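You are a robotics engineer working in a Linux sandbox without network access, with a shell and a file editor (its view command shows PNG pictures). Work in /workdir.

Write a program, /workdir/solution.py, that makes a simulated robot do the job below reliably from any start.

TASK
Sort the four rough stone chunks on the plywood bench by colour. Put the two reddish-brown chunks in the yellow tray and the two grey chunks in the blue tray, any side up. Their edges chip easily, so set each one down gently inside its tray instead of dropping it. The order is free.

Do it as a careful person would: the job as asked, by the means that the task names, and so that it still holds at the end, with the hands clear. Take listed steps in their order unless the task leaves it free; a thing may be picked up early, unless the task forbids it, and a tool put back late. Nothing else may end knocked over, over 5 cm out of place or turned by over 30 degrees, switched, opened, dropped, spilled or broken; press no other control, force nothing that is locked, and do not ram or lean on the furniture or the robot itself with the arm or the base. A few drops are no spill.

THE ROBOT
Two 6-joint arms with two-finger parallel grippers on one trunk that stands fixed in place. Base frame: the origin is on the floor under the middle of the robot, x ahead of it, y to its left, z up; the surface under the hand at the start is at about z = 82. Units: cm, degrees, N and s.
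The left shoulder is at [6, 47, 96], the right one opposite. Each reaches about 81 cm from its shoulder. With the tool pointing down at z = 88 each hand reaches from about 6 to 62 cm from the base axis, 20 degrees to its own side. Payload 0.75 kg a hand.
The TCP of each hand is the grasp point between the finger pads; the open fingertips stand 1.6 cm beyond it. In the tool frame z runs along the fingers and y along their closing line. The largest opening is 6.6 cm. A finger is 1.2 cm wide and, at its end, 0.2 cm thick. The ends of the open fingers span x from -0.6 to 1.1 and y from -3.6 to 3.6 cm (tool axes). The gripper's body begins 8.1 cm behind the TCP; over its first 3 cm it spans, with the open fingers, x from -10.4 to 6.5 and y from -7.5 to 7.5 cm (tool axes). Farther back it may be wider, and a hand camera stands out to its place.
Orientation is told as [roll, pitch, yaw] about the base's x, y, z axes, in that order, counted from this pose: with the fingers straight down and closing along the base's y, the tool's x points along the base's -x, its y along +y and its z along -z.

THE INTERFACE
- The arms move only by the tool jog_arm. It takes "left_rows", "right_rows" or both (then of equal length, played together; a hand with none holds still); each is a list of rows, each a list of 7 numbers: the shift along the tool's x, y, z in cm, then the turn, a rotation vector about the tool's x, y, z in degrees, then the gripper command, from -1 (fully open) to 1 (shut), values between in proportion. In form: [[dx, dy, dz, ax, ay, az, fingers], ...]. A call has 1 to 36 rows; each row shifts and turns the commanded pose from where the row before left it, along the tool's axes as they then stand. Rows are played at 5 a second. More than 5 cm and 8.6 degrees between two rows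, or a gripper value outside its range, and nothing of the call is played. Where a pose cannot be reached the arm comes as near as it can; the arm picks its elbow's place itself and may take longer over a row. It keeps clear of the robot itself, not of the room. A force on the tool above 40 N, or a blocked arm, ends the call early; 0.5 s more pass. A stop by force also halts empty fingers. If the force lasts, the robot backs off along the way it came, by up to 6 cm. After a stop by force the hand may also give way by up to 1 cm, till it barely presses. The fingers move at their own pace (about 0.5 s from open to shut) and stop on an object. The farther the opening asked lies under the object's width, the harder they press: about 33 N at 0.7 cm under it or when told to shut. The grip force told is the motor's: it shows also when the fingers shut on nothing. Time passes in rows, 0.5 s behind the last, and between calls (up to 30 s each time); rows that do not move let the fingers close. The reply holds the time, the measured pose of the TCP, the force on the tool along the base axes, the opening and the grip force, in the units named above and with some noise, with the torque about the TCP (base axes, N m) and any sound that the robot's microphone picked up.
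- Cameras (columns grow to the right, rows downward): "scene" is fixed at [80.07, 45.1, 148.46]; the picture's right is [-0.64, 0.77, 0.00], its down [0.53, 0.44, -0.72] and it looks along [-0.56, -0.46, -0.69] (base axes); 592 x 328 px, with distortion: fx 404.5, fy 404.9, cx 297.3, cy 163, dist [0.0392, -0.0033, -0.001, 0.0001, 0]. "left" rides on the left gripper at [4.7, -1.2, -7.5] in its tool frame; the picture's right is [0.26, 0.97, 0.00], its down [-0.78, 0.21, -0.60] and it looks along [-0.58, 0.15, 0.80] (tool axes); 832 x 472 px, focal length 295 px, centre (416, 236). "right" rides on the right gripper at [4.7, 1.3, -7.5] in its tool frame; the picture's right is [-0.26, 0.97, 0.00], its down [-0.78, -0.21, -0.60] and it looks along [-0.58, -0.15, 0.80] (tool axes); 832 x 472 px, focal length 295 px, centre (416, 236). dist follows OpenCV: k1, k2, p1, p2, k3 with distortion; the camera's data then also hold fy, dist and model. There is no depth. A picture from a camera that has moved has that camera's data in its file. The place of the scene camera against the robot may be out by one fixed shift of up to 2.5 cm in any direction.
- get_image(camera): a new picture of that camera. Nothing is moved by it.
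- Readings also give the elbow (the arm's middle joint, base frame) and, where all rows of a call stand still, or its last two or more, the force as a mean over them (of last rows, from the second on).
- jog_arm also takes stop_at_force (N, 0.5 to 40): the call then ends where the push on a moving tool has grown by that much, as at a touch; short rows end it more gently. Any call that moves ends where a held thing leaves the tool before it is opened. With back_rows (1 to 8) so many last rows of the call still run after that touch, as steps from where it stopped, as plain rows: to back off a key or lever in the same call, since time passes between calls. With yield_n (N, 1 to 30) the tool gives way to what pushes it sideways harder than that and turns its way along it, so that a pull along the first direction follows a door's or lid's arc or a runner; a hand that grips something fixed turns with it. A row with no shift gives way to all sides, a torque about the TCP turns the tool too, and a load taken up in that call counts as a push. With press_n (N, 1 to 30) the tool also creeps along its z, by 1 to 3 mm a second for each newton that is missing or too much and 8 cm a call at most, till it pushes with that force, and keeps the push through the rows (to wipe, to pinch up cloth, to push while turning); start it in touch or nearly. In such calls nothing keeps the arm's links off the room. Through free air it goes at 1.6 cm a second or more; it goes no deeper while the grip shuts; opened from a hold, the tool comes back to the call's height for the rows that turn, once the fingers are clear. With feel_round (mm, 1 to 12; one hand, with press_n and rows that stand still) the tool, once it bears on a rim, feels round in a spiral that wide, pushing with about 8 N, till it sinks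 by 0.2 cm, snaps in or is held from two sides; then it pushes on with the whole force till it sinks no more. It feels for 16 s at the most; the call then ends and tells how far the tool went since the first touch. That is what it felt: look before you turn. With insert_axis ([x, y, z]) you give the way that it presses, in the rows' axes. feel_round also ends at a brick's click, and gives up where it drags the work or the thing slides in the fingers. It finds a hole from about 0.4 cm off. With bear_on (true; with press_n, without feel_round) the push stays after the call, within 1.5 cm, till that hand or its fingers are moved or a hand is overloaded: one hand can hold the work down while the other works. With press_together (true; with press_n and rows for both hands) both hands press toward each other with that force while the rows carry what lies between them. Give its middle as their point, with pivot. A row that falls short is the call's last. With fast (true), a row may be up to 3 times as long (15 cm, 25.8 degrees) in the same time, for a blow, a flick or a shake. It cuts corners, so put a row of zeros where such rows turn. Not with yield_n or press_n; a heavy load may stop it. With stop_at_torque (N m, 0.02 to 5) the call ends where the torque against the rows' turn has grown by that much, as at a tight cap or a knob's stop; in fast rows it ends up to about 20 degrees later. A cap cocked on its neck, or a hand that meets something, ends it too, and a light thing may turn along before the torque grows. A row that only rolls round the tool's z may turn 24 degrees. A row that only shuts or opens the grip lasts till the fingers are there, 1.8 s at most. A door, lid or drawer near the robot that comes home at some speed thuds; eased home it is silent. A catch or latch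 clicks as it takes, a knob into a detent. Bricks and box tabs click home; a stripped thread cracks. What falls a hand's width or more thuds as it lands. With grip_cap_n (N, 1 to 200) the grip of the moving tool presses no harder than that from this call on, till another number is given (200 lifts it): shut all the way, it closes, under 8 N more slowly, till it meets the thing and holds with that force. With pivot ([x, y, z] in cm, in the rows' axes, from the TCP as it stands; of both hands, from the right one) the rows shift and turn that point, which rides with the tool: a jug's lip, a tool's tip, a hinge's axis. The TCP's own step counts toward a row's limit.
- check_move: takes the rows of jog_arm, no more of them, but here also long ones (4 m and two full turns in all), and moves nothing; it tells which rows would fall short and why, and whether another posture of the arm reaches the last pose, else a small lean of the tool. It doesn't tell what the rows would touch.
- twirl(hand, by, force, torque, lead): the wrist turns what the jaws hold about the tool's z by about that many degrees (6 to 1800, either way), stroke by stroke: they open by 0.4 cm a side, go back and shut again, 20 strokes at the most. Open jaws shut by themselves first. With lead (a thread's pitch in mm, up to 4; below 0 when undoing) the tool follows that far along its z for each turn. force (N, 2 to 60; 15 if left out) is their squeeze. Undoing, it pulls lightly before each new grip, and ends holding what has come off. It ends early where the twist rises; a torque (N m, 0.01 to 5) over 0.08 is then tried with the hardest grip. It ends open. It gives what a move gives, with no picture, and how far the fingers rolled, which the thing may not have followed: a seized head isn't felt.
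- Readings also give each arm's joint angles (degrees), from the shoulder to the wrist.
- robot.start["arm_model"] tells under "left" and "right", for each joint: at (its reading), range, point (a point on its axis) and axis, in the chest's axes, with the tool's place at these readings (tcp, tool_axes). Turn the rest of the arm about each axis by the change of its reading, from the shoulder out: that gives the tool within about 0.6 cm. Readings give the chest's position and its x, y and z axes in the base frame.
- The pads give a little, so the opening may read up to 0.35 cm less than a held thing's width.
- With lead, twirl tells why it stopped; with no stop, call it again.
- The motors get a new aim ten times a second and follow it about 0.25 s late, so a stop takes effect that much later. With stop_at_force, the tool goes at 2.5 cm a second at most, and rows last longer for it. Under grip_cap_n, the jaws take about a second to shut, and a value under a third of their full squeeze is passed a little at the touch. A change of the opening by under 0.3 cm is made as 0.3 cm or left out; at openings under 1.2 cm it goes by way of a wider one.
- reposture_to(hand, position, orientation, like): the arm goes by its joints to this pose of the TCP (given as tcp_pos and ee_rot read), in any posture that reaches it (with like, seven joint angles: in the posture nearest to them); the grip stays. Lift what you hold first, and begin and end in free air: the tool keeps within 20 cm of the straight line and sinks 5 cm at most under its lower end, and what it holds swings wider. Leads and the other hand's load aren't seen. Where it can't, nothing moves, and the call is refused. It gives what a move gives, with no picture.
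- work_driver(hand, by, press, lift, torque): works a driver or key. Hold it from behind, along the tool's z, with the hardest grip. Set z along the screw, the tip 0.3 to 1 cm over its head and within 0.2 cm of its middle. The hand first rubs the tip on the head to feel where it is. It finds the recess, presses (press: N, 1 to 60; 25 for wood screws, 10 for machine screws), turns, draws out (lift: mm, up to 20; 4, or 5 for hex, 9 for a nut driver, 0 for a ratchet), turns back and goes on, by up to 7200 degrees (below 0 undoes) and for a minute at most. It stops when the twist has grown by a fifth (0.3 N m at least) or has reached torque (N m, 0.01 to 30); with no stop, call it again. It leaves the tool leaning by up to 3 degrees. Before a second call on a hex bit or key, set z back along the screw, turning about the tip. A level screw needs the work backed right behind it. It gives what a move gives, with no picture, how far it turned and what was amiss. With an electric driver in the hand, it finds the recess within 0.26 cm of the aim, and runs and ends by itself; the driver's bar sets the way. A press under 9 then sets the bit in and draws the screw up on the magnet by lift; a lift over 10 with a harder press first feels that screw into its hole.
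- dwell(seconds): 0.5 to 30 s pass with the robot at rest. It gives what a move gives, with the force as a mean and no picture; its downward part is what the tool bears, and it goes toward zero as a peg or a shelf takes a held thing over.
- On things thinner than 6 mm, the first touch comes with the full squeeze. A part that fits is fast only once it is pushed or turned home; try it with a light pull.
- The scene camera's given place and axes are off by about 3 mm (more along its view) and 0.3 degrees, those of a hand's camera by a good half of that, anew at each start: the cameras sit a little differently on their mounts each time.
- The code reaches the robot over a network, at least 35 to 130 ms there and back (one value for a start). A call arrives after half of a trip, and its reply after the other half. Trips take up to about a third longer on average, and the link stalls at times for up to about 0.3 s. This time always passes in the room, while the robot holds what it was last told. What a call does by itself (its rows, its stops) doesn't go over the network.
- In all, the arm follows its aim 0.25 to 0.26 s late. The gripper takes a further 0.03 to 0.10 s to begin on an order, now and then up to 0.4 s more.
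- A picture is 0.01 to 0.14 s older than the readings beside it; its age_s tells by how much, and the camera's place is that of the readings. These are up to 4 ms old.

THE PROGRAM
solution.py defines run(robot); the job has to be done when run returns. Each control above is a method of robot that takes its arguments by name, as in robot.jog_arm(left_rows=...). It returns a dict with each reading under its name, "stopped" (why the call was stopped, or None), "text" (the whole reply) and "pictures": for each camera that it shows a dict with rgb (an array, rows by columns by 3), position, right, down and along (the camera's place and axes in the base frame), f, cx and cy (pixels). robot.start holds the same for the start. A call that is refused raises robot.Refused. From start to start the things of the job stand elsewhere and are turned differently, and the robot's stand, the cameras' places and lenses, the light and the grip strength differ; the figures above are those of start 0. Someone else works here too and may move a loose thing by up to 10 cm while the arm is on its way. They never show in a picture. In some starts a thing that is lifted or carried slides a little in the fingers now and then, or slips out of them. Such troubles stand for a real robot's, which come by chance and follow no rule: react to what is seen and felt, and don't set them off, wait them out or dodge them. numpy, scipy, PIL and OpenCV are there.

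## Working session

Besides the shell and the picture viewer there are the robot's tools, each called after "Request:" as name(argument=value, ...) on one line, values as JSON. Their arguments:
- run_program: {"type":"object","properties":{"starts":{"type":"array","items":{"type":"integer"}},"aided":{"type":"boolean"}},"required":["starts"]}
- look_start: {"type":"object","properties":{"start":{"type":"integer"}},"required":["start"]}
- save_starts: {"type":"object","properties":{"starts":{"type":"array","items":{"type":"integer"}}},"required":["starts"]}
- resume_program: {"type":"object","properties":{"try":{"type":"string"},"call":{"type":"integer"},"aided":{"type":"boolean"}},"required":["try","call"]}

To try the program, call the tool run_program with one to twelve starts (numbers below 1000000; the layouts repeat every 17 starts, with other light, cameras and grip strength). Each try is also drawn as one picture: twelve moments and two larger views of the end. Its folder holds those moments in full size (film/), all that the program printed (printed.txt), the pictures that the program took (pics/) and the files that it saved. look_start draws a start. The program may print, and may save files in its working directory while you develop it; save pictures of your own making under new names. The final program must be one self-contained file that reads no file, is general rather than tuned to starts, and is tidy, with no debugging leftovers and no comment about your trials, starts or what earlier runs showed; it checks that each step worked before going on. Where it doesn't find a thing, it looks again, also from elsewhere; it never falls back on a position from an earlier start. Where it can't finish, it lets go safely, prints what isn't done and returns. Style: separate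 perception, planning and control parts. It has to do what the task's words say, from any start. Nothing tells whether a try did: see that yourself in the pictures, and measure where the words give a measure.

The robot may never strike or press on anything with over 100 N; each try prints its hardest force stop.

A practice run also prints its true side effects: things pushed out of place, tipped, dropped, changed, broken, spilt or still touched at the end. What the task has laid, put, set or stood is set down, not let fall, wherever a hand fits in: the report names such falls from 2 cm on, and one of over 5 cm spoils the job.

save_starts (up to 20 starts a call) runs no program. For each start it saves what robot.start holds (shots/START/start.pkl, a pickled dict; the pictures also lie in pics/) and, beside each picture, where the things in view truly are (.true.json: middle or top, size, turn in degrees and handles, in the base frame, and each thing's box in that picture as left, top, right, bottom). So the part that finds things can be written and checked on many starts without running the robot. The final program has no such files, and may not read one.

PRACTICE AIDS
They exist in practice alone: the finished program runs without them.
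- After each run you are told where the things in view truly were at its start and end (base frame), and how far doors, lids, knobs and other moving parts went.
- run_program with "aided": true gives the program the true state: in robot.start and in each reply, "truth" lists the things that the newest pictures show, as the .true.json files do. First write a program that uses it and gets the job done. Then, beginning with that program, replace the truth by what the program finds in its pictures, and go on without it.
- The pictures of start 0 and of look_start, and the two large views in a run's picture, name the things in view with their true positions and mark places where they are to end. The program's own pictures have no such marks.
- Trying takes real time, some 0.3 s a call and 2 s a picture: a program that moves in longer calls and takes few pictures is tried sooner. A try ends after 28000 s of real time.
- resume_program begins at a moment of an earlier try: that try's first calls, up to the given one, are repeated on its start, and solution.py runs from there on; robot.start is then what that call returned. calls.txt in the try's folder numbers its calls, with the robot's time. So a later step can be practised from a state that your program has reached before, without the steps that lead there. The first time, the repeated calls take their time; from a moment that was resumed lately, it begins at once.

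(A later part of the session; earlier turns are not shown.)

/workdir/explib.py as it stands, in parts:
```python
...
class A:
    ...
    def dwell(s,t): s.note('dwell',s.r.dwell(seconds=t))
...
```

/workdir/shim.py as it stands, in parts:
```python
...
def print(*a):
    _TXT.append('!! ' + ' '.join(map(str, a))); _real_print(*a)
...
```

```bash
cd /workdir && for r in 118 102 109; do echo "== $r"; grep -B9 -E "^!! the chunk slipped out of the fingers$" runs/046_start$r/trace.txt | grep -vE "pic |chunks ->" | cut -c1-200; done; echo ==104; grep -B22 -E "^!! a finger" runs/046_start104/trace.txt | grep -vE "pic |chunks ->" | cut -c1-150
```

```text
== 118
  95 t99.6 l n1 [42.5, 3.82, 84.23] [0.0, -1.5, -61.7] lag [ 0.23 -0.15  0.69] F [3.2, -4.5, 4.6] gap 5.61 0.0 
  96 t100.4 l n1 [42.52, 3.82, 83.95] [0.0, -1.6, -61.7] lag [ 0.25 -0.15  0.66] F [4.2, -3.8, 5.6] gap 5.61 0.2 
     feel_down -> False 
  98 t102.1 l n2 [42.48, 3.8, 83.88] [-0.1, -1.6, -61.7] lag [ 0.21 -0.17  0.58] F [-7.7, 10.8, 4.8] gap 4.09 32.5 
  99 t103.4 l n4 [41.98, 4.33, 86.51] [-0.8, 1.7, -61.7] lag [-0.29  0.36 -2.59] F [-0.1, 1.2, -9.8] gap 4.09 32.9 
  100 t104.8 l n4 [44.97, 4.07, 90.89] [1.2, -7.0, -61.9] lag [-0.27  0.1  -2.61] F [1.7, -2.6, -7.9] gap 4.09 33.0 
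!! INJECT drop red over yellow [34.29 28.77]
  101 t107.2 l n11 [38.21, 19.62, 92.55] [1.2, -8.9, -61.7] lag [ 3.92 -9.15 -0.95] F [-6.3, 4.8, -3.8] gap 0.0 25.6 stopped in row 7 (left hand): the held thing left the tool; the commanded pose is n
!! the chunk slipped out of the fingers
--
  274 t279.6 r n1 [45.52, -31.17, 84.96] [-3.5, -0.5, 22.3] lag [0.32 0.06 0.51] F [3.9, 0.6, 6.1] gap 5.49 0.1 
  275 t280.3 r n1 [45.48, -31.17, 84.69] [-3.5, -0.5, 22.3] lag [0.28 0.06 0.49] F [4.4, 0.9, 5.2] gap 5.49 0.1 
  276 t281.1 r n1 [45.49, -31.17, 84.46] [-3.5, -0.5, 22.2] lag [0.29 0.06 0.51] F [3.4, 0.6, 6.0] gap 5.49 0.0 
  277 t281.8 r n1 [45.54, -31.17, 84.26] [-3.5, -0.7, 22.2] lag [0.34 0.06 0.56] F [5.9, -0.1, 6.9] gap 5.49 0.0 
     feel_down -> False 
     fit_tray -> <blue [ 47.52 -28.9 ] 61> skew [ 0.98  1.63 -0.01] doubt 0.18 
  279 t283.4 r n2 [45.5, -31.16, 84.17] [-3.6, -0.6, 22.1] lag [0.3  0.07 0.47] F [-5.0, -3.7, 5.5] gap 4.15 33.0 
  280 t285.5 r n6 [44.97, -31.42, 92.09] [-3.9, 1.9, 21.9] lag [-0.23 -0.19 -1.41] F [-0.2, -1.3, -2.1] gap 0.0 25.3 stopped in row 6 (right hand): the held thing left the tool; the commanded pose is 
!! the chunk slipped out of the fingers
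--
  297 t300.6 r n1 [45.4, -31.43, 84.62] [-3.3, -0.9, 27.7] lag [0.32 0.25 0.71] F [4.3, 1.4, 5.9] gap 5.3 0.1 
  298 t301.3 r n1 [45.39, -31.43, 84.32] [-3.3, -1.0, 27.8] lag [0.31 0.25 0.66] F [4.8, 2.0, 6.1] gap 5.3 0.1 
     feel_down -> False 
     fit_tray -> <blue [ 48.63 -31.41] 153> skew [-0.62  1.95  1.25] doubt 0.20 
  300 t302.9 r n2 [45.39, -31.44, 84.28] [-3.3, -1.0, 27.7] lag [0.31 0.24 0.62] F [-0.3, 0.2, 5.7] gap 4.15 33.3 
  301 t304.6 r n6 [44.7, -31.76, 92.08] [-3.3, 1.9, 27.9] lag [-0.38 -0.08 -1.42] F [-2.5, 0.2, -11.3] gap 4.09 31.3 
>> put_in_tray [., <grey [ 45.06 -31.42] w1 t1 s0.17 a18>, <grasp yaw 28 p 0.0 r 0 w 4.23 o 5.33>, 1.88]
  302 t306.7 r n6 [44.92, -32.97, 95.17] [0.9, 1.3, 60.5] lag [-0.3  -0.   -1.33] F [-4.6, -1.2, -1.4] gap 0.0 25.9 stopped in row 6 (right hand): the held thing left the tool; the commanded pose is n
!! the chunk slipped out of the fingers
== 102
  47 t61.5 l n1 [34.75, 23.75, 85.53] [1.9, 1.2, -123.3] lag [ 0.67 -0.3   1.32] F [2.4, 0.8, 15.4] gap 5.63 0.1 
  48 t62.4 l n1 [34.8, 23.71, 85.47] [2.2, 1.2, -123.3] lag [ 0.72 -0.34  1.51] F [1.3, 0.7, 19.3] gap 5.61 0.1 
  49 t63.2 l n1 [34.86, 23.67, 85.4] [2.4, 1.1, -123.2] lag [ 0.78 -0.38  1.69] F [0.0, 0.9, 21.8] gap 5.59 0.0 
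  50 t64.0 l n1 [34.62, 23.83, 84.98] [1.5, 1.3, -123.3] lag [ 0.54 -0.22  0.67] F [2.9, -1.3, 5.0] gap 5.67 0.0 
     feel_down -> True 
     fit_tray -> <yellow [35.44 27.88] 92> skew [-1.13 -0.13  0.02] doubt 0.25 
  52 t66.2 l n2 [34.5, 23.83, 85.02] [1.2, 1.4, -123.6] lag [ 0.42 -0.22  0.71] F [-3.1, 3.3, 8.0] gap 4.26 32.2 
  53 t68.2 l n6 [33.84, 24.32, 90.17] [-1.8, 1.6, -123.5] lag [-0.24  0.27 -3.33] F [1.0, -0.3, 0.2] gap 0.0 25.6 stopped in row 4 (left hand): the held thing left the tool; the commanded pose is now 
!! the chunk slipped out of the fingers
--
  160 t188.0 r n1 [35.72, 5.78, 85.89] [-1.8, -14.4, 102.7] lag [ 0.09 -0.47 -0.31] F [-13.6, -24.2, 0.7] gap 6.59 0.0 
  161 t188.8 r n1 [35.71, 6.07, 85.12] [-1.8, -14.4, 102.7] lag [ 0.13 -0.43 -0.28] F [-13.8, -24.1, 1.6] gap 6.59 0.0 
  162 t189.7 r n1 [35.72, 6.16, 84.67] [-1.7, -14.3, 102.6] lag [ 0.17 -0.47 -0.31] F [-14.3, -23.9, 1.1] gap 6.59 0.1 
  163 t190.5 r n1 [35.72, 6.28, 84.57] [-1.9, -14.5, 102.7] lag [ 0.19 -0.43 -0.16] F [-9.0, -15.4, 2.2] gap 6.59 0.1 
  164 t191.3 r n1 [35.66, 6.31, 84.19] [-1.7, -14.3, 102.7] lag [ 0.15 -0.48 -0.29] F [-13.8, -24.0, 1.2] gap 6.59 0.2 
     feel_down -> False 
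  166 t192.9 r n2 [35.71, 6.39, 84.24] [-1.9, -14.4, 102.7] lag [ 0.2  -0.4  -0.24] F [-7.5, -14.4, 5.3] gap 4.23 32.6 
  167 t194.8 r n6 [35.62, 6.49, 88.38] [-3.5, -16.5, 102.7] lag [ 0.11 -0.3  -5.12] F [4.4, 7.2, 2.2] gap 0.0 23.5 stopped in row 4 (right hand): the held thing left the tool; the commanded pose is no
!! the chunk slipped out of the fingers
== 109
     plan_set_down -> [[36.73 31.56], -62.16] (0.7s)
>> feel_down [<[36.82 31.39 84.31] -62 [-1.64  2.22]>, [ 0.  0. -1.]]
  271 t302.2 l n2 [36.61, 31.34, 91.13] [-2.6, -0.9, -62.6] lag [-0.21 -0.05  0.13] F [-15.0, 5.1, -3.5] gap 4.17 32.2 
  272 t303.1 l n1 [36.97, 31.19, 90.59] [-2.3, -1.3, -62.6] lag [ 0.15 -0.2   0.59] F [1.9, -1.8, 6.6] gap 4.17 32.6 
  273 t303.9 l n1 [37.04, 31.19, 89.62] [-2.3, -1.2, -62.5] lag [ 0.22 -0.2   0.62] F [1.2, -1.4, 7.2] gap 4.17 32.7 
  274 t304.8 l n1 [37.03, 31.17, 88.59] [-2.3, -1.2, -62.4] lag [ 0.21 -0.22  0.59] F [1.8, -1.7, 5.1] gap 4.17 32.5 
  275 t305.6 l n1 [37.09, 31.18, 87.64] [-2.3, -1.2, -62.3] lag [ 0.27 -0.21  0.64] F [2.0, -2.1, 6.2] gap 4.17 32.6 
  276 t306.4 l n1 [37.12, 31.13, 86.64] [-2.3, -1.3, -62.2] lag [ 0.3  -0.26  0.64] F [1.9, -1.6, 6.6] gap 3.28 0.0 
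  277 t307.4 l n1 [37.13, 31.2, 86.48] [-2.3, -1.1, -62.3] lag [ 0.31 -0.19  1.39] F [0.2, 0.8, -0.8] gap 0.0 25.5 stopped in row 1 (left hand): the held thing left the tool; the commanded pose is now
!! the chunk slipped out of the fingers
==104
     plan_grasp -> <grasp yaw 103 p 0.0 r 0 w 4.73 o 5.83> 
  39 t53.1 r n10 [36.41, -23.97, 97.29] [-0.3, -0.5, 103.0] lag [-0.04 -0.24  0.39] F [-12.9, -9.8, -4.8] gap 6.6 0.1 
  41 t54.7 r n4 [36.19, -23.67, 90.62] [-0.9, -0.8, 103.0] lag [0.11 0.16 1.02] F [1.3, 0.7, 6.8] gap 6.6 0.0 
     triangulate -> [[-2.14 -1.71], [ 36.55 -24.56]] 
     fit_tray -> <blue [ 41.41 -23.6 ] 160> skew [-1.65 -0.83  0.01] doubt 0.32 
     within_walls -> <[ 37.17 -24.27  84.  ] 103 [0. 0.]> 
>> feel_down [<[ 37.17 -24.27  84.  ] 103 [2.14 1.71]>, [ 0.  0. -1.]]
  43 t56.3 r n2 [36.98, -24.24, 90.09] [0.6, -2.8, 103.0] lag [-0.19  0.03  0.49] F [-12.8, -7.9, -1.9] gap 5.8 0.0 
  44 t57.0 r n1 [37.28, -24.01, 89.42] [0.3, -3.1, 103.2] lag [0.11 0.26 0.82] F [1.3, 2.1, 6.5] gap 5.8 0.2 
  45 t57.9 r n1 [37.43, -24.02, 88.51] [0.3, -3.2, 103.2] lag [0.26 0.25 0.91] F [1.0, 1.9, 7.1] gap 5.8 0.0 
  46 t58.6 r n1 [37.38, -24.05, 87.51] [0.3, -3.1, 103.1] lag [0.21 0.22 0.91] F [3.1, 2.5, 7.4] gap 5.8 0.1 
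  47 t59.4 r n1 [37.41, -24.03, 86.53] [0.3, -3.2, 103.2] lag [0.24 0.24 0.93] F [2.8, 1.2, 9.0] gap 5.8 0.1 
  48 t60.2 r n1 [37.45, -24.02, 86.5] [0.1, -3.2, 103.2] lag [0.28 0.25 1.15] F [2.7, 2.0, 15.1] gap 5.82 0.6 
  49 t61.0 r n1 [37.49, -24.03, 86.52] [0.0, -3.3, 103.3] lag [0.32 0.24 1.42] F [2.0, 0.8, 23.0] gap 5.88 2.8 
  50 t61.8 r n1 [37.46, -24.03, 86.53] [0.1, -3.3, 103.2] lag [0.29 0.24 0.83] F [1.4, 0.9, 8.8] gap 5.8 0.7 
     feel_down -> True 
  51 t63.6 r n6 [38.94, -23.46, 86.54] [0.5, -3.4, 103.0] lag [-0.17  0.36  0.84] F [-14.2, -7.8, 7.7] gap 5.82 1.2 
!! a finger came down on something
--
     fit_tray -> <blue [ 42.59 -22.57] 159> skew [ 0.    0.05 -0.02] doubt 0.61 
     plan_grasp -> <grasp yaw -72 p 0.0 r 0 w 4.75 o 5.85> 
  236 t268.2 r n15 [37.85, -23.77, 97.23] [0.4, 0.5, -71.7] lag [ 0.01 -0.08  0.33] F [-11.4, -9.7, -4.8] gap 6.6 0.1 
  238 t269.8 r n4 [37.79, -23.94, 90.54] [0.8, 0.6, -71.6] lag [0.2  0.21 0.94] F [1.7, 1.5, 6.7] gap 6.6 0.0 
     triangulate -> [[-3.28 -1.72], [ 37.95 -24.79]] 
     fit_tray -> <blue [ 42.61 -23.71] 160> skew [-2.63 -0.94  0.02] doubt 0.30 
     within_walls -> <[ 38.49 -24.69  84.  ] -72 [0. 0.]> 
>> feel_down [<[ 38.49 -24.69  84.  ] -72 [3.28 1.72]>, [ 0.  0. -1.]]
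  240 t271.2 r n2 [38.49, -24.75, 90.16] [-0.2, 4.0, -71.5] lag [ 0.   -0.06  0.56] F [-9.7, -4.9, 1.0] gap 5.8 0.1 
  241 t272.0 r n1 [38.82, -24.56, 89.53] [0.2, 4.1, -71.5] lag [0.33 0.13 0.93] F [-1.0, -0.1, 5.3] gap 5.8 0.0 
  242 t272.8 r n1 [38.85, -24.53, 88.52] [0.4, 4.1, -71.5] lag [0.36 0.16 0.92] F [1.6, 1.1, 6.1] gap 5.8 0.1 
  243 t273.6 r n1 [38.89, -24.52, 87.49] [0.4, 4.1, -71.7] lag [0.4  0.17 0.89] F [2.1, 0.6, 6.8] gap 5.8 0.1 
  244 t274.4 r n1 [38.86, -24.5, 86.51] [0.4, 4.1, -71.8] lag [0.37 0.19 0.91] F [2.4, 0.5, 6.7] gap 5.8 0.1 
  245 t275.2 r n1 [39.01, -24.36, 86.41] [1.2, 4.4, -71.2] lag [0.52 0.33 1.81] F [2.9, -0.1, 24.7] gap 5.88 3.0 
  246 t276.0 r n1 [38.96, -24.35, 86.41] [1.1, 4.5, -71.3] lag [0.47 0.34 1.21] F [-0.7, -1.5, 13.1] gap 5.84 1.0 
     feel_down -> True 
  247 t277.8 r n6 [40.44, -23.62, 86.41] [0.6, 4.5, -71.3] lag [0.06 0.43 1.21] F [-15.9, -8.0, 12.7] gap 5.88 2.3 
!! a finger came down on something
--
  253 t287.2 r n4 [39.28, -22.43, 90.56] [-0.3, -1.2, 66.6] lag [0.18 0.28 0.96] F [1.1, 1.7, 6.9] gap 6.6 0.1 
     triangulate -> [[-2.3  -1.77], [ 39.48 -23.46]] 
     fit_tray -> <blue [ 44.11 -22.73] 158> skew [-1.75 -0.73  0.02] doubt 0.30 
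     within_walls -> <[ 40.18 -23.53  84.  ] 67 [0. 0.]> 
>> feel_down [<[ 40.18 -23.53  84.  ] 67 [2.3  1.77]>, [ 0.  0. -1.]]
  255 t289.0 r n2 [40.11, -23.41, 90.13] [2.2, -2.0, 66.7] lag [-0.07  0.12  0.53] F [-13.4, -7.6, -1.6] gap 5.9 0.0 
  256 t289.8 r n1 [40.37, -23.26, 89.4] [2.3, -2.2, 66.7] lag [0.19 0.27 0.8 ] F [-1.5, -0.4, 5.5] gap 5.9 0.0 
  257 t290.6 r n1 [40.45, -23.21, 88.55] [2.2, -2.4, 66.7] lag [0.27 0.32 0.95] F [1.9, 0.7, 6.7] gap 5.9 0.1 
  258 t291.4 r n1 [40.4, -23.22, 87.51] [2.2, -2.4, 66.6] lag [0.22 0.31 0.91] F [3.2, 1.5, 6.0] gap 5.9 0.1 
  259 t292.2 r n1 [40.49, -23.16, 86.49] [2.2, -2.4, 66.6] lag [0.31 0.37 0.89] F [2.7, 1.9, 7.0] gap 5.9 0.1 
  260 t293.1 r n1 [40.61, -23.08, 85.87] [1.9, -2.9, 66.8] lag [0.43 0.45 1.26] F [3.9, 2.1, 10.3] gap 5.88 0.1 
  261 t293.9 r n1 [40.67, -23.08, 85.75] [1.8, -3.0, 66.8] lag [0.49 0.45 1.39] F [4.5, 1.9, 12.6] gap 5.86 0.1 
  262 t294.7 r n1 [40.63, -23.14, 85.24] [1.9, -2.8, 66.8] lag [0.45 0.39 1.13] F [3.5, -0.3, 12.1] gap 5.86 0.1 
  263 t295.5 r n1 [40.66, -23.13, 85.21] [1.9, -2.9, 66.7] lag [0.48 0.4  1.35] F [0.2, -0.3, 14.1] gap 5.86 0.0 
  264 t296.4 r n1 [40.75, -23.07, 85.14] [1.7, -3.1, 66.6] lag [0.57 0.46 1.53] F [1.0, 0.3, 17.4] gap 5.86 0.1 
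  265 t297.2 r n1 [40.71, -23.09, 85.12] [1.8, -3.0, 66.6] lag [0.53 0.44 0.91] F [-3.6, -1.8, 4.8] gap 5.84 0.0 
     feel_down -> True 
  266 t299.0 r n6 [41.78, -24.0, 84.67] [2.6, -2.2, 66.7] lag [-0.23  0.32  0.46] F [-13.4, -6.9, 1.1] gap 5.92 0.4 
!! a finger came down on something
```

```bash
cd /workdir && cat > solution.py <<'EOF'
def run(robot):
    s = robot.start
    print({k: v for k, v in s.items() if k in ('stopped', 'time_s', 'right_finger_gap', 'right_tcp_pos')})
    robot.dwell(seconds=1.5)
EOF
grep -n "t285.5\|t306.7" runs/046_start118/trace.txt | cut -c1-80; sed -n '278,303p' runs/046_start118/calls.txt | tr '\n' ';'
```

```text
436:  280 t285.5 r n6 [44.97, -31.42, 92.09] [-3.9, 1.9, 21.9] lag [-0.23 -0.19 
476:  302 t306.7 r n6 [44.92, -32.97, 95.17] [0.9, 1.3, 60.5] lag [-0.3  -0.   -
278 281.9 s get_image;279 283.4 s jog_arm;280 285.5 s jog_arm;281 286.5 s jog_arm;282 288.4 s jog_arm;283 288.4 s get_image;284 290.5 s jog_arm;285 290.6 s get_image;286 292.5 s jog_arm;287 292.6 s get_image;288 294.0 s jog_arm;289 294.0 s get_image;290 295.4 s jog_arm;291 296.1 s jog_arm;292 296.8 s jog_arm;293 297.6 s jog_arm;294 298.3 s jog_arm;295 299.1 s jog_arm;296 299.8 s jog_arm;297 300.6 s jog_arm;298 301.3 s jog_arm;299 301.3 s get_image;300 302.9 s jog_arm;301 304.6 s jog_arm;302 306.7 s jog_arm;303 307.8 s jog_arm;
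```

Request:
resume_program(try="046_start118", call=280)

```text
start 118: the program ran to its end; ended at 288 s after 1 calls; force stops 0; side effects: none; picture: runs/047_start118/film.png
truly, at the start (base frame, cm): rock sample middle [42.0, 4.1, 83.5], turned -70.0 degrees; parts tray middle [38.6, 26.2, 84.0], turned -6.0 degrees; rock sample middle [39.7, -4.8, 83.5], turned -170.0 degrees; parts tray middle [47.8, -29.1, 84.0], turned 57.0 degrees; rock sample middle [50.5, 8.5, 83.5], turned 107.0 degrees; rock sample middle [49.9, -1.0, 83.5], turned -151.0 degrees; battery cell middle [59.0, -20.0, 85.2], turned -70.0 degrees; circuit board middle [59.2, -8.0, 82.8], turned -89.0 degrees; circuit board middle [59.2, 2.0, 82.8], turned -90.0 degrees; board programmer flash key middle [69.2, -7.5, 86.5], slid to -0.0 (shut 0.0, open 0.3); circuit board middle [59.2, 12.0, 82.8], turned -92.0 degrees; battery cell middle [59.0, -38.0, 85.2], turned -70.0 degrees; cell tester contact arm middle [72.4, -20.0, 93.5], turned to 110.0 degrees (shut 0.0, open 110.0); blue servo horn middle [58.7, 28.5, 86.3], turned to -40.0 degrees (shut -80.0, open 80.0); cell tester test key middle [70.2, -28.0, 86.7], slid to -0.0 (shut 0.0, open 0.3); board programmer safety lid middle [71.3, 4.8, 87.6], turned to -0.0 degrees (shut 0.0, open 100.0)
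truly, at the end (base frame, cm): rock sample middle [42.6, 25.6, 83.9], turned -170.0 degrees; parts tray middle [38.8, 26.1, 84.0], turned 1.0 degrees; rock sample middle [49.9, -25.9, 83.7], turned -128.0 degrees; parts tray middle [47.7, -28.9, 84.0], turned 57.0 degrees; rock sample middle [36.6, 25.6, 83.9], turned -9.0 degrees; rock sample middle [45.0, -31.5, 83.9], turned -153.0 degrees; battery cell middle [59.0, -38.0, 85.2], turned -70.0 degrees; battery cell middle [59.0, -20.0, 85.2], turned -70.0 degrees; cell tester test key middle [70.2, -28.0, 86.7], slid to -0.0 (shut 0.0, open 0.3); circuit board middle [59.2, -8.0, 82.8], turned -89.0 degrees; cell tester contact arm middle [72.4, -20.0, 93.5], turned to 110.0 degrees (shut 0.0, open 110.0); board programmer flash key middle [69.2, -7.5, 86.5], slid to -0.0 (shut 0.0, open 0.3); red servo horn middle [59.3, 36.6, 86.3], turned to 50.0 degrees (shut -80.0, open 80.0); servo middle [59.0, 38.0, 83.8], turned -96.0 degrees; blue servo horn middle [58.7, 28.5, 86.3], turned to -40.0 degrees (shut -80.0, open 80.0); circuit board middle [59.2, 2.0, 82.8], turned -90.0 degrees
truly, parts that move: board programmer flash key slides from 0 (shut) to 3 (open) mm: -0 at the start, -0 to -0 on the way, -0 at the end; cell tester contact arm turns from 0 (shut) to 110 (open) degrees: 110 at the start, 110 to 110 on the way, 110 at the end; blue servo horn turns from -80 (shut) to 80 (open) degrees: -40 at the start, -40 to -40 on the way, -40 at the end; cell tester test key slides from 0 (shut) to 3 (open) mm: -0 at the start, -0 to -0 on the way, -0 at the end; board programmer safety lid turns from 0 (shut) to 100 (open) degrees: -0 at the start, -0 to -0 on the way, -0 at the end; red servo horn turns from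 -80 (shut) to 80 (open) degrees: 50 at the start, 50 to 50 on the way, 50 at the end; soldering station switch turns from 0 (shut) to 24 (open) degrees: -0 at the start, -0 to -0 on the way, -0 at the end; encoder test rig handwheel turns from 0 (shut) to 360 (open) degrees: 0 at the start, 0 to 0 on the way, 0 at the end
{'stopped': 'stopped in row 6 (right hand): the held thing left the tool; the commanded pose is now the measured one', 'time_s': 285.5, 'right_tcp_pos': [44.98, -31.43, 92.09], 'right_finger_gap': 0.0}
```

Request:
resume_program(try="046_start118", call=302)

```text
start 118: the program ran to its end; ended at 308 s after 1 calls; force stops 0; side effects: rock is still touched; picture: runs/048_start118/film.png
truly, at the start (base frame, cm): rock sample middle [42.0, 4.1, 83.5], turned -70.0 degrees; parts tray middle [38.6, 26.2, 84.0], turned -6.0 degrees; rock sample middle [39.7, -4.8, 83.5], turned -170.0 degrees; parts tray middle [47.8, -29.1, 84.0], turned 57.0 degrees; rock sample middle [50.5, 8.5, 83.5], turned 107.0 degrees; rock sample middle [49.9, -1.0, 83.5], turned -151.0 degrees; battery cell middle [59.0, -20.0, 85.2], turned -70.0 degrees; circuit board middle [59.2, -8.0, 82.8], turned -89.0 degrees; circuit board middle [59.2, 2.0, 82.8], turned -90.0 degrees; board programmer flash key middle [69.2, -7.5, 86.5], slid to -0.0 (shut 0.0, open 0.3); circuit board middle [59.2, 12.0, 82.8], turned -92.0 degrees; battery cell middle [59.0, -38.0, 85.2], turned -70.0 degrees; cell tester contact arm middle [72.4, -20.0, 93.5], turned to 110.0 degrees (shut 0.0, open 110.0); blue servo horn middle [58.7, 28.5, 86.3], turned to -40.0 degrees (shut -80.0, open 80.0); cell tester test key middle [70.2, -28.0, 86.7], slid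 to -0.0 (shut 0.0, open 0.3); board programmer safety lid middle [71.3, 4.8, 87.6], turned to -0.0 degrees (shut 0.0, open 100.0)
truly, at the end (base frame, cm): rock sample middle [42.6, 25.6, 83.9], turned -170.0 degrees; parts tray middle [38.8, 26.1, 84.0], turned 1.0 degrees; rock sample middle [49.8, -25.9, 83.7], turned -128.0 degrees; parts tray middle [47.6, -28.9, 84.0], turned 57.0 degrees; rock sample middle [36.6, 25.6, 83.9], turned -9.0 degrees; rock sample middle [44.6, -33.0, 94.8], turned -117.0 degrees; battery cell middle [59.0, -38.0, 85.2], turned -70.0 degrees; battery cell middle [59.0, -20.0, 85.2], turned -70.0 degrees; cell tester test key middle [70.2, -28.0, 86.7], slid to -0.0 (shut 0.0, open 0.3); cell tester contact arm middle [72.4, -20.0, 93.5], turned to 110.0 degrees (shut 0.0, open 110.0); encoder test rig handwheel middle [72.6, -46.0, 90.3], turned to 0.0 degrees (shut 0.0, open 360.0); circuit board middle [59.2, -8.0, 82.8], turned -89.0 degrees; red servo horn middle [59.3, 36.6, 86.3], turned to 50.0 degrees (shut -80.0, open 80.0); board programmer flash key middle [69.2, -7.5, 86.5], slid to -0.0 (shut 0.0, open 0.3); servo middle [59.0, 38.0, 83.8], turned -96.0 degrees; blue servo horn middle [58.7, 28.5, 86.3], turned to -40.0 degrees (shut -80.0, open 80.0)
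truly, parts that move: board programmer flash key slides from 0 (shut) to 3 (open) mm: -0 at the start, -0 to -0 on the way, -0 at the end; cell tester contact arm turns from 0 (shut) to 110 (open) degrees: 110 at the start, 110 to 110 on the way, 110 at the end; blue servo horn turns from -80 (shut) to 80 (open) degrees: -40 at the start, -40 to -40 on the way, -40 at the end; cell tester test key slides from 0 (shut) to 3 (open) mm: -0 at the start, -0 to -0 on the way, -0 at the end; board programmer safety lid turns from 0 (shut) to 100 (open) degrees: -0 at the start, -0 to -0 on the way, -0 at the end; red servo horn turns from -80 (shut) to 80 (open) degrees: 50 at the start, 50 to 50 on the way, 50 at the end; encoder test rig handwheel turns from 0 (shut) to 360 (open) degrees: 0 at the start, 0 to 0 on the way, 0 at the end
{'stopped': None, 'time_s': 306.4, 'right_tcp_pos': [44.87, -32.98, 95.07], 'right_finger_gap': 4.09}
```

```bash
cd /workdir && cat mk.sh && wc -l src/*.py && cat src/p0_head.py src/p1_perc.py
```

```text
#!/bin/bash
cd /workdir; cat src/p*.py > solution.py; [ "$1" = final ] || cat shim.py >> solution.py; python -c "import solution" && wc -l solution.py
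  123 src/p0_head.py
  300 src/p1_perc.py
   79 src/p2_tray.py
  249 src/p3_plan.py
  641 src/p4_ctrl.py
 1392 total
"""Sort the stone chunks by colour: reddish-brown to the yellow tray, grey to the blue tray.

Perception  finds chunks, trays and clutter in the scene and hand pictures.
Planning    chooses the arm, the grasp and the place where a chunk is set down.
Control     moves the arms, feels for touch and checks every step.

Lengths are in cm, angles in degrees, places in the base frame unless told otherwise.
"""
import itertools
from contextlib import suppress
from dataclasses import dataclass, replace
from functools import partial

import cv2
import numpy as np
from scipy.optimize import least_squares
from scipy.spatial.transform import Rotation

TRAY_FOR = {"red": "yellow", "grey": "blue"}
CHUNKS_PER_TRAY = 2

BENCH_Z = 82.0
WORK_AREA = ((24.0, 66.0), (-58.0, 58.0))      # x and y ranges that are searched
CHUNK_HEIGHT = 3.1
CHUNK_Z = BENCH_Z + CHUNK_HEIGHT / 2
TRAY_SIZE = np.array([15.0, 11.0, 4.0])
TRAY_WALL = 0.4                                # also the thickness of its floor
RIM_Z = BENCH_Z + TRAY_SIZE[2]

MAX_GAP = 6.6
PAD = np.array([0.2, 0.0, 0.0])                # middle of the pads, tool frame
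# Cuts through a finger from its tip up: tool z, x from, x to, and inner and outer
# face measured outward from half the gap.
FINGER = np.array([[1.6, -0.25, 0.85, 0.0, 0.2],
                   [-0.4, -1.0, 1.4, 0.15, 1.25],
                   [-2.7, -1.9, 2.0, 0.35, 2.4],
                   [-3.9, -2.3, 2.6, 0.45, 2.6],
                   [-5.2, -2.4, 2.6, 0.55, 2.7],
                   [-8.1, -1.9, 1.9, 0.8, 2.7]])
# The underside of the gripper's body, tool frame.
BODY = np.array([[x, y, -8.1] for x, y in ((6.5, 4), (3, 7.5), (-4, 7.5), (-10.4, 4),
                                           (-10.4, -4), (-4, -7.5), (3, -7.5), (6.5, -4))])


# ========================================================================= geometry

def turn(axes, degrees):
    return Rotation.from_euler(axes, degrees, degrees=True).as_matrix()


def flat_turn(degrees):
    cos, sin = direction(degrees)
    return np.array([[cos, -sin], [sin, cos]])


def lean(angles):
    """The rotation by a rotation vector in degrees; its z may be left out."""
    return Rotation.from_rotvec(np.append(angles, 0.0)[:3], degrees=True).as_matrix()


def direction(degrees):
    return np.array([np.cos(np.radians(degrees)), np.sin(np.radians(degrees))])


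def distance(a, b):
    return np.linalg.norm(a - b, axis=-1)


def at_height(points, z):
    return np.concatenate([points, np.full(np.shape(points)[:-1] + (1,), z)], axis=-1)


def nearest_half_turn(angle, wanted):
    """The angle, give or take half turns, that is nearest to the wanted one."""
    return wanted + (angle - wanted + 90) % 180 - 90


def in_work_area(point):
    return all(low < value < high for value, (low, high) in zip(point, WORK_AREA))


def grid(xs, ys):
    return np.array(list(itertools.product(xs, ys)), float)


def bench_grid(spacing):
    return grid(*(np.arange(low, high, spacing) for low, high in WORK_AREA))


def convex_hull(points):
    return points[cv2.convexHull(points.astype(np.float32), returnPoints=False)[:, 0]]


def polygon_area(polygon):
    return cv2.contourArea(polygon.astype(np.float32))


def polygon_centre(polygon):
    moments = cv2.moments(polygon.astype(np.float32))
    return np.array([moments["m10"], moments["m01"]]) / moments["m00"]


def along_polygon(corners, spacing):
    """Points no farther than spacing apart round a closed polygon."""
    return np.vstack([np.linspace(a, b, int(distance(a, b) / spacing) + 1, endpoint=False)
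                      for a, b in zip(corners, np.roll(corners, -1, axis=0))])


def distance_outside(polygon, points):
    """Signed distance of points from a convex polygon; below zero inside."""
    edges = np.roll(polygon, -1, axis=0) - polygon
    normals = edges[:, ::-1] * [1, -1] / np.linalg.norm(edges, axis=1, keepdims=True).clip(1e-9)
    normals *= np.sign(np.sum((polygon - polygon.mean(axis=0)) * normals, axis=1, keepdims=True))
    return np.max(points @ normals.T - np.sum(polygon * normals, axis=1), axis=-1)


def finger_corners(gap, side):
    """Corners of one finger's cuts in the tool frame, [cut, corner, xyz]; side is +1 or -1."""
    return np.array([[[x, side * (gap / 2 + y), z] for x, y in
                      ((x0, inner), (x1, inner), (x1, outer), (x0, outer))]
                     for z, x0, x1, inner, outer in FINGER])


# ======================================================================= perception

# Per colour of stone, relative to the plywood: the ranges of log(red / green) and of
# log(blue / green), and how much the former and the log brightness may vary over one chunk.
STONE_LOOKS = {"red": ((0.13, 0.42), (-0.3, 0.3), 0.12, 0.47),
               "grey": ((-0.31, -0.1), (0.14, 0.52), 0.04, 0.36)}


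@dataclass(eq=False)
class Chunk:
    colour: str
    centre: np.ndarray       # x, y
    shape: np.ndarray        # convex outline seen from above, about the centre
    pixel: np.ndarray        # the centre in the picture
    whole: bool              # not cut off by a finger or by the picture's edge
    in_tray: bool            # a tray's colour shows round it
    score: float             # how like a chunk's its outline is

    @property
    def outline(self):
        return self.centre + self.shape


@dataclass
class Tray:
    colour: str
    centre: np.ndarray       # x, y
    yaw: float               # heading from its near end to its far end

    def corners(self):
        signs = np.array([[1, 1], [-1, 1], [-1, -1], [1, -1]])
        return self.centre + signs * TRAY_SIZE[:2] / 2 @ flat_turn(self.yaw).T

    def depth_inside(self, points):
        """How far points lie inside the outer wall; below zero outside."""
        return np.min(TRAY_SIZE[:2] / 2 - np.abs((points - self.centre) @ flat_turn(self.yaw)), axis=-1)

    def holds(self, chunk):
        return self.depth_inside(chunk.centre) > 1.5

    def is_near(self, other, shift, degrees):
        return distance(self.centre, other.centre) < shift and abs(nearest_half_turn(self.yaw - other.yaw, 0)) < degrees

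    def carries(self, chunk, to):
        """The chunk as it lies once this tray has got to another place."""
        rotation = flat_turn(nearest_half_turn(to.yaw - self.yaw, 0))
        return replace(chunk, centre=to.centre + rotation @ (chunk.centre - self.centre),
                       shape=chunk.shape @ rotation.T)


class Camera:
    """Where a picture was taken from, and its lens."""

    def __init__(self, position, axes, lens):
        self.position, self.axes, self.lens = position, axes, lens

    @classmethod
    def of(cls, picture):
        axes = np.array([picture[key] for key in ("right", "down", "along")], float).T
        matrix = np.array([[picture["f"], 0, picture["cx"] - 0.5],
                           [0, picture.get("fy", picture["f"]), picture["cy"] - 0.5], [0, 0, 1]])
        distortion = np.array(picture.get("dist", np.zeros(5)), float)
        return cls(np.array(picture["position"], float), axes, (matrix, distortion))

    def pixel_size(self, points):
        """The width of a pixel at these points."""
        return (points - self.position) @ self.axes[:, 2] / self.lens[0][0, 0]

    def project(self, points):
        matrix, (k1, k2, *_) = self.lens
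        local = (points - self.position) @ self.axes
        flat = local[..., :2] / np.maximum(local[..., 2:], 0.2)
        r2 = np.minimum(np.sum(flat ** 2, axis=-1, keepdims=True), 2.0)
        return flat * (1 + k1 * r2 + k2 * r2 ** 2) * np.diag(matrix)[:2] + matrix[:2, 2]

    def on_plane(self, pixels, z):
        """The x, y where the sight lines through these pixels meet the height z."""
        flat = cv2.undistortPoints(np.asarray(pixels, float).reshape(-1, 1, 2), *self.lens)[:, 0]
        rays = np.c_[flat, np.ones(len(flat))] @ self.axes.T
        reach = (z - self.position[2]) / np.minimum(rays[:, 2:], -0.02)
        return (self.position[:2] + reach * rays[:, :2]).reshape(np.shape(pixels))


def log_colour(rgb, blur):
    """Per pixel: log of red over green, log of blue over green, log of green."""
    red, green, blue = cv2.split(np.log(cv2.GaussianBlur(rgb.astype(np.float32), (0, 0), blur) + 4))
    return cv2.merge([red - green, blue - green, green])


def sample(image, pixels):
    """The image's values at the pixels; those outside it count as on its edge."""
    column, row = np.moveaxis(np.round(pixels).astype(int), -1, 0)
    return image[row.clip(0, image.shape[0] - 1), column.clip(0, image.shape[1] - 1)]


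def disc(radius):
    return cv2.getStructuringElement(cv2.MORPH_ELLIPSE, (2 * radius + 1, 2 * radius + 1))


def grown(mask, radius):
    return cv2.dilate(mask.astype(np.uint8), disc(radius)) > 0


def without_specks(mask, radius):
    return cv2.morphologyEx(mask.astype(np.uint8), cv2.MORPH_OPEN, disc(radius)) > 0


def outer_contours(mask):
    contours, _ = cv2.findContours(mask.astype(np.uint8), cv2.RETR_CCOMP, cv2.CHAIN_APPROX_NONE)
    return [c[:, 0] for c in contours if cv2.contourArea(c, oriented=True) < -15]


def pushed_out(contour, pixels):
    outward = contour - contour.mean(axis=0)
    return contour + pixels * outward / np.linalg.norm(outward, axis=1, keepdims=True).clip(1)


def cut_at_waist(contour):
    """The two halves of an outline that is pinched in, as that of two touching chunks is."""
    depth = -distance_outside(convex_hull(contour).astype(float), contour)
    first = np.argmax(depth)
    contour, depth = np.roll(contour, -first, axis=0), np.roll(depth, -first)
    others = np.arange(len(contour) // 4, 3 * len(contour) // 4)
    second = others[np.argmin(distance(contour[others], contour[0]) - depth[others])]
    return contour[:second], contour[second:]


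def wood_tint(picture):
    """The plywood's colour in this camera: the commonest warm tint on the bench."""
    points = bench_grid(0.5)
    pixels = Camera.of(picture).project(at_height(points[points[:, 0] > 36], BENCH_Z))
    pixels = pixels[np.all((pixels > 0) & (pixels < picture["rgb"].shape[1::-1]), axis=1)]
    colours = sample(log_colour(picture["rgb"], 1.5), pixels)
    colours = colours[colours[:, 2] > np.percentile(colours[:, 2], 90) - 0.7, :2]
    colours = colours[(colours[:, 0] > 0.1) & (colours[:, 1] < -0.05) & (colours[:, 1] > -0.9)]
    tint = np.median(colours, axis=0)
    for _ in range(3):
        tint = np.median(colours[distance(colours, tint) < 0.2], axis=0)
    return tint


class View:
    """One picture, with its colours told relative to the plywood's."""

    def __init__(self, picture, tint, hand=None):
        """hand, for a camera that rides on one: its TCP, axes, gap and whether it holds a chunk."""
        self.read_camera = Camera.of(picture)
        self.pivot = hand[0] if hand else self.read_camera.position
        self.grain = 2 if hand else 1
        colour = log_colour(picture["rgb"], 0.7 * self.grain)
        self.red, self.blue = colour[..., 0] - tint[0], colour[..., 1] - tint[1]
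        self.light = colour[..., 2] - np.percentile(colour[..., 2], 85)
        self.woody = (np.abs(self.red + 0.4 * self.blue) < 0.09) & (np.abs(self.blue) < 0.3) & (self.light > -2.0)
        self.hidden = self._hand_mask(*hand) if hand else np.zeros(self.red.shape, bool)
        self.unsure = grown(self.hidden, 4)
        self.unsure[:3] = self.unsure[-3:] = self.unsure[:, :3] = self.unsure[:, -3:] = True
        self.trays = {colour: self._tray_mask(colour) for colour in TRAY_FOR.values()}

    def camera(self, skew=(0.0, 0.0), shift=0.0):
        """The camera, if the hand truly is turned by skew and moved by shift from its readings."""
        read, rotation = self.read_camera, lean(skew)
        return Camera(self.pivot + rotation @ (read.position - self.pivot) + shift, rotation @ read.axes, read.lens)

    def _silhouette(self, solids):
        mask = np.zeros(self.red.shape, np.uint8)
        for points in solids:
            cv2.fillConvexPoly(mask, convex_hull(self.read_camera.project(points)).astype(np.int32), 1)
        return mask

    def _hand_mask(self, tcp, axes, gap, holding):
        cuts = [tcp + finger_corners(gap, side) @ axes.T for side in (1, -1)]
        fingers = self._silhouette(np.vstack(pair) for finger in cuts for pair in zip(finger, finger[1:]))
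        mask = (cv2.erode(fingers, disc(8)) > 0) | (grown(fingers, 14) & (self.light < -1.3))
        if holding:
            ring = direction(np.arange(0, 360, 30)).T * [3.4, 3.0]
            load = np.vstack([at_height(ring, 0.3), at_height(0.8 * ring, -1.3)])
            mask |= self._silhouette([tcp + (PAD + load) @ axes.T]) > 0
        return mask

    def _tray_mask(self, colour):
        if colour == "yellow":
            limit = np.interp(self.light, [-2.0, -1.5, -0.5], [-0.48, -0.55, -0.19])    # shade deepens the wood's tint
            yellow = (self.blue + 0.5 * self.red < limit) & (self.red > -0.4) & (self.light > -2.2)
            return without_specks(yellow & ~self.hidden, self.grain)
        bluish = (self.blue - self.red > 0.36) & (self.red < -0.07) & (self.blue + self.red > -0.05) & ~self.hidden
        core = without_specks(bluish & (self.red < -0.26) & (self.blue > 0.46), self.grain)
        blurred_edge = grown(core, 2 * self.grain)
        shaded_wall = grown(core, 8) & (self.light < -1.25)
        return without_specks(bluish & (blurred_edge | shaded_wall), self.grain)

    def clutter_distance(self, but=None):
        """Per pixel, the distance in pixels to anything but bare wood and the chunk `but`."""
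        clutter = ~self.woody & ~self.unsure
        if but:
            solid = np.vstack([at_height(but.outline, CHUNK_Z + dz) for dz in (-0.8, 0.8)])
            clutter &= ~grown(self._silhouette([solid]), 5)
        return cv2.distanceTransform((~without_specks(clutter, 3)).astype(np.uint8), cv2.DIST_L2, 3).clip(0, 1e3)

    def _likeness(self, colour):
        """A map that is near zero on wood and trays, and about 0.25 on a chunk of this colour."""
        if colour == "red":
            likeness = self.red + 0.4 * np.minimum(self.blue, 0.15) - np.maximum(self.blue - 0.35, 0)
        else:
            likeness = 0.35 * self.blue - 0.7 * self.red
            likeness -= 3 * np.maximum(-0.29 - self.red, 0) + 3 * np.maximum(self.red + 0.03, 0) * (likeness > 0)
            likeness -= 0.5 * np.maximum(-1.5 - self.light, 0)
        return np.where(self.hidden, 0, np.clip(likeness, -0.1, 0.45)).astype(np.float32)

    def wood_between(self, first, second):
        """Whether bare wood shows between two contours, so that they are not parts of one box."""
        line = np.linspace(first.mean(axis=0), second.mean(axis=0), 50)
        return np.mean(sample(self.woody & ~self.unsure, line)) > 0.07

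    def stone_between_fingers(self, colour):
        """For a hand's view: whether this colour of stone fills the space round the TCP."""
        offsets = np.linspace(-0.8, 0.8, 7)
        pixels = self.read_camera.project(self.pivot + at_height(grid(offsets, offsets), 0))
        return np.mean(sample(self._likeness(colour), pixels) > 0.12) > 0.75

    def chunks(self, camera=None, known=None):
        """The sharp-edged, convex, evenly tinted patches of a chunk's size and colour.

        Where a chunk is known to lie, less is asked of its looks.
        """
        camera = camera or self.read_camera
        found = []
        for colour in TRAY_FOR:
            likeness = self._likeness(colour)
            for level in np.arange(0.06, 0.3, 0.025):
                for contour in outer_contours(without_specks(likeness > level, self.grain)):
                    area = polygon_area(camera.on_plane(contour, CHUNK_Z))
                    parts = [contour] if 6 < area < 45 else []
                    parts += cut_at_waist(contour) if 24 < area < 60 else []
                    found += [self._as_chunk(colour, part, likeness, camera, known) for part in parts]
        kept = []
        for chunk in sorted(filter(None, found), key=lambda c: -c.score):
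            if all(distance(chunk.centre, other.centre) > 2.8 for other in kept):
                kept.append(chunk)
        return kept

    def _as_chunk(self, colour, contour, likeness, camera, known):
        hull = convex_hull(contour)
        if polygon_area(hull) < 15:
            return None
        outline = camera.on_plane(hull, CHUNK_Z)
        centre = polygon_centre(outline)
        # An oblique view stretches the outline along the line of sight.
        sight = (centre - camera.position[:2]) / (camera.position[2] - CHUNK_Z)
        excess = (1 - 1 / np.sqrt(1 + 0.4 * sight @ sight)) / (sight @ sight + 1e-9)
        shape = (outline - centre) @ (np.eye(2) - excess * np.outer(sight, sight))
        short, long = sorted(cv2.minAreaRect(shape.astype(np.float32))[1])
        solidity = polygon_area(contour) / polygon_area(hull)
        right_size = 7.5 < polygon_area(shape) < 25 and short > 2.5 and long < 7
        if not (in_work_area(centre) and right_size and solidity > 0.85):
            return None

        middle = polygon_centre(hull)
        body = np.vstack([middle + k * (contour - middle) for k in (0.2, 0.45, 0.7)])
        ring = middle + 1.4 * (contour - middle)
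        ring = ring[~sample(self.unsure, ring)]
        on_wood = sample(self.woody, ring)
        in_tray = sample(self.trays["yellow"], ring) | sample(self.trays["blue"], ring)
        expected = known and known.colour == colour and distance(centre, known.centre) < 2.5
        stands_free = np.sum(on_wood | in_tray) >= 0.55 * len(ring)
        like_stone = stands_free and self._is_rough(colour, body, ring[on_wood])
        if not (self._has_tint(colour, body) and (expected or like_stone)):
            return None

        inner, outer = (sample(likeness, pushed_out(contour, step * self.grain)) for step in (-1.5, 1.5))
        sharpness = np.mean(np.clip(inner - outer, -0.1, 0.2)) * solidity ** 4
        if sharpness < (0.03 if expected else 0.05) * self.grain:
            return None
        return Chunk(colour, centre, shape, camera.project(at_height(centre, CHUNK_Z)),
                     whole=sample(self.unsure, contour).mean() < 0.04, in_tray=in_tray.sum() > 0.6 * len(ring),
                     score=sharpness * np.exp(-((long - 4.7) / 3) ** 2 - ((short - 4.0) / 2) ** 2))

    def _has_tint(self, colour, body):
        red, blue = sample(self.red, body), sample(self.blue, body)
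        reds, blues, spread, _ = STONE_LOOKS[colour]
        return reds[0] < np.median(red) < reds[1] and blues[0] < np.median(blue) < blues[1] and red.std() < spread

    def _is_rough(self, colour, body, wood):
        """Whether the pixels of body are faceted and matt, as stone is, and hardly brighter than the wood."""
        light = sample(self.light, body)
        limit = np.percentile(sample(self.light, wood), 75) + 0.08 if len(wood) > len(body) / 5 else np.inf
        return 0.022 < light.std() < STONE_LOOKS[colour][3] and np.median(light) < limit


def triangulate(sightings):
    """From (view, chunk) pairs taken at two heights: the hand's skew and the chunk's true centre.

    Only the right skew makes the sight lines meet on the bench. None if no likely skew does.
    """
    def centres(skew):
        return [view.camera(skew).on_plane(chunk.pixel, CHUNK_Z) for view, chunk in sightings]

    skew = least_squares(lambda skew: np.r_[np.subtract(*centres(skew)) / 0.15, skew / 4], np.zeros(2)).x
    return (skew, centres(skew)[-1]) if np.linalg.norm(skew) < 11 else None
```

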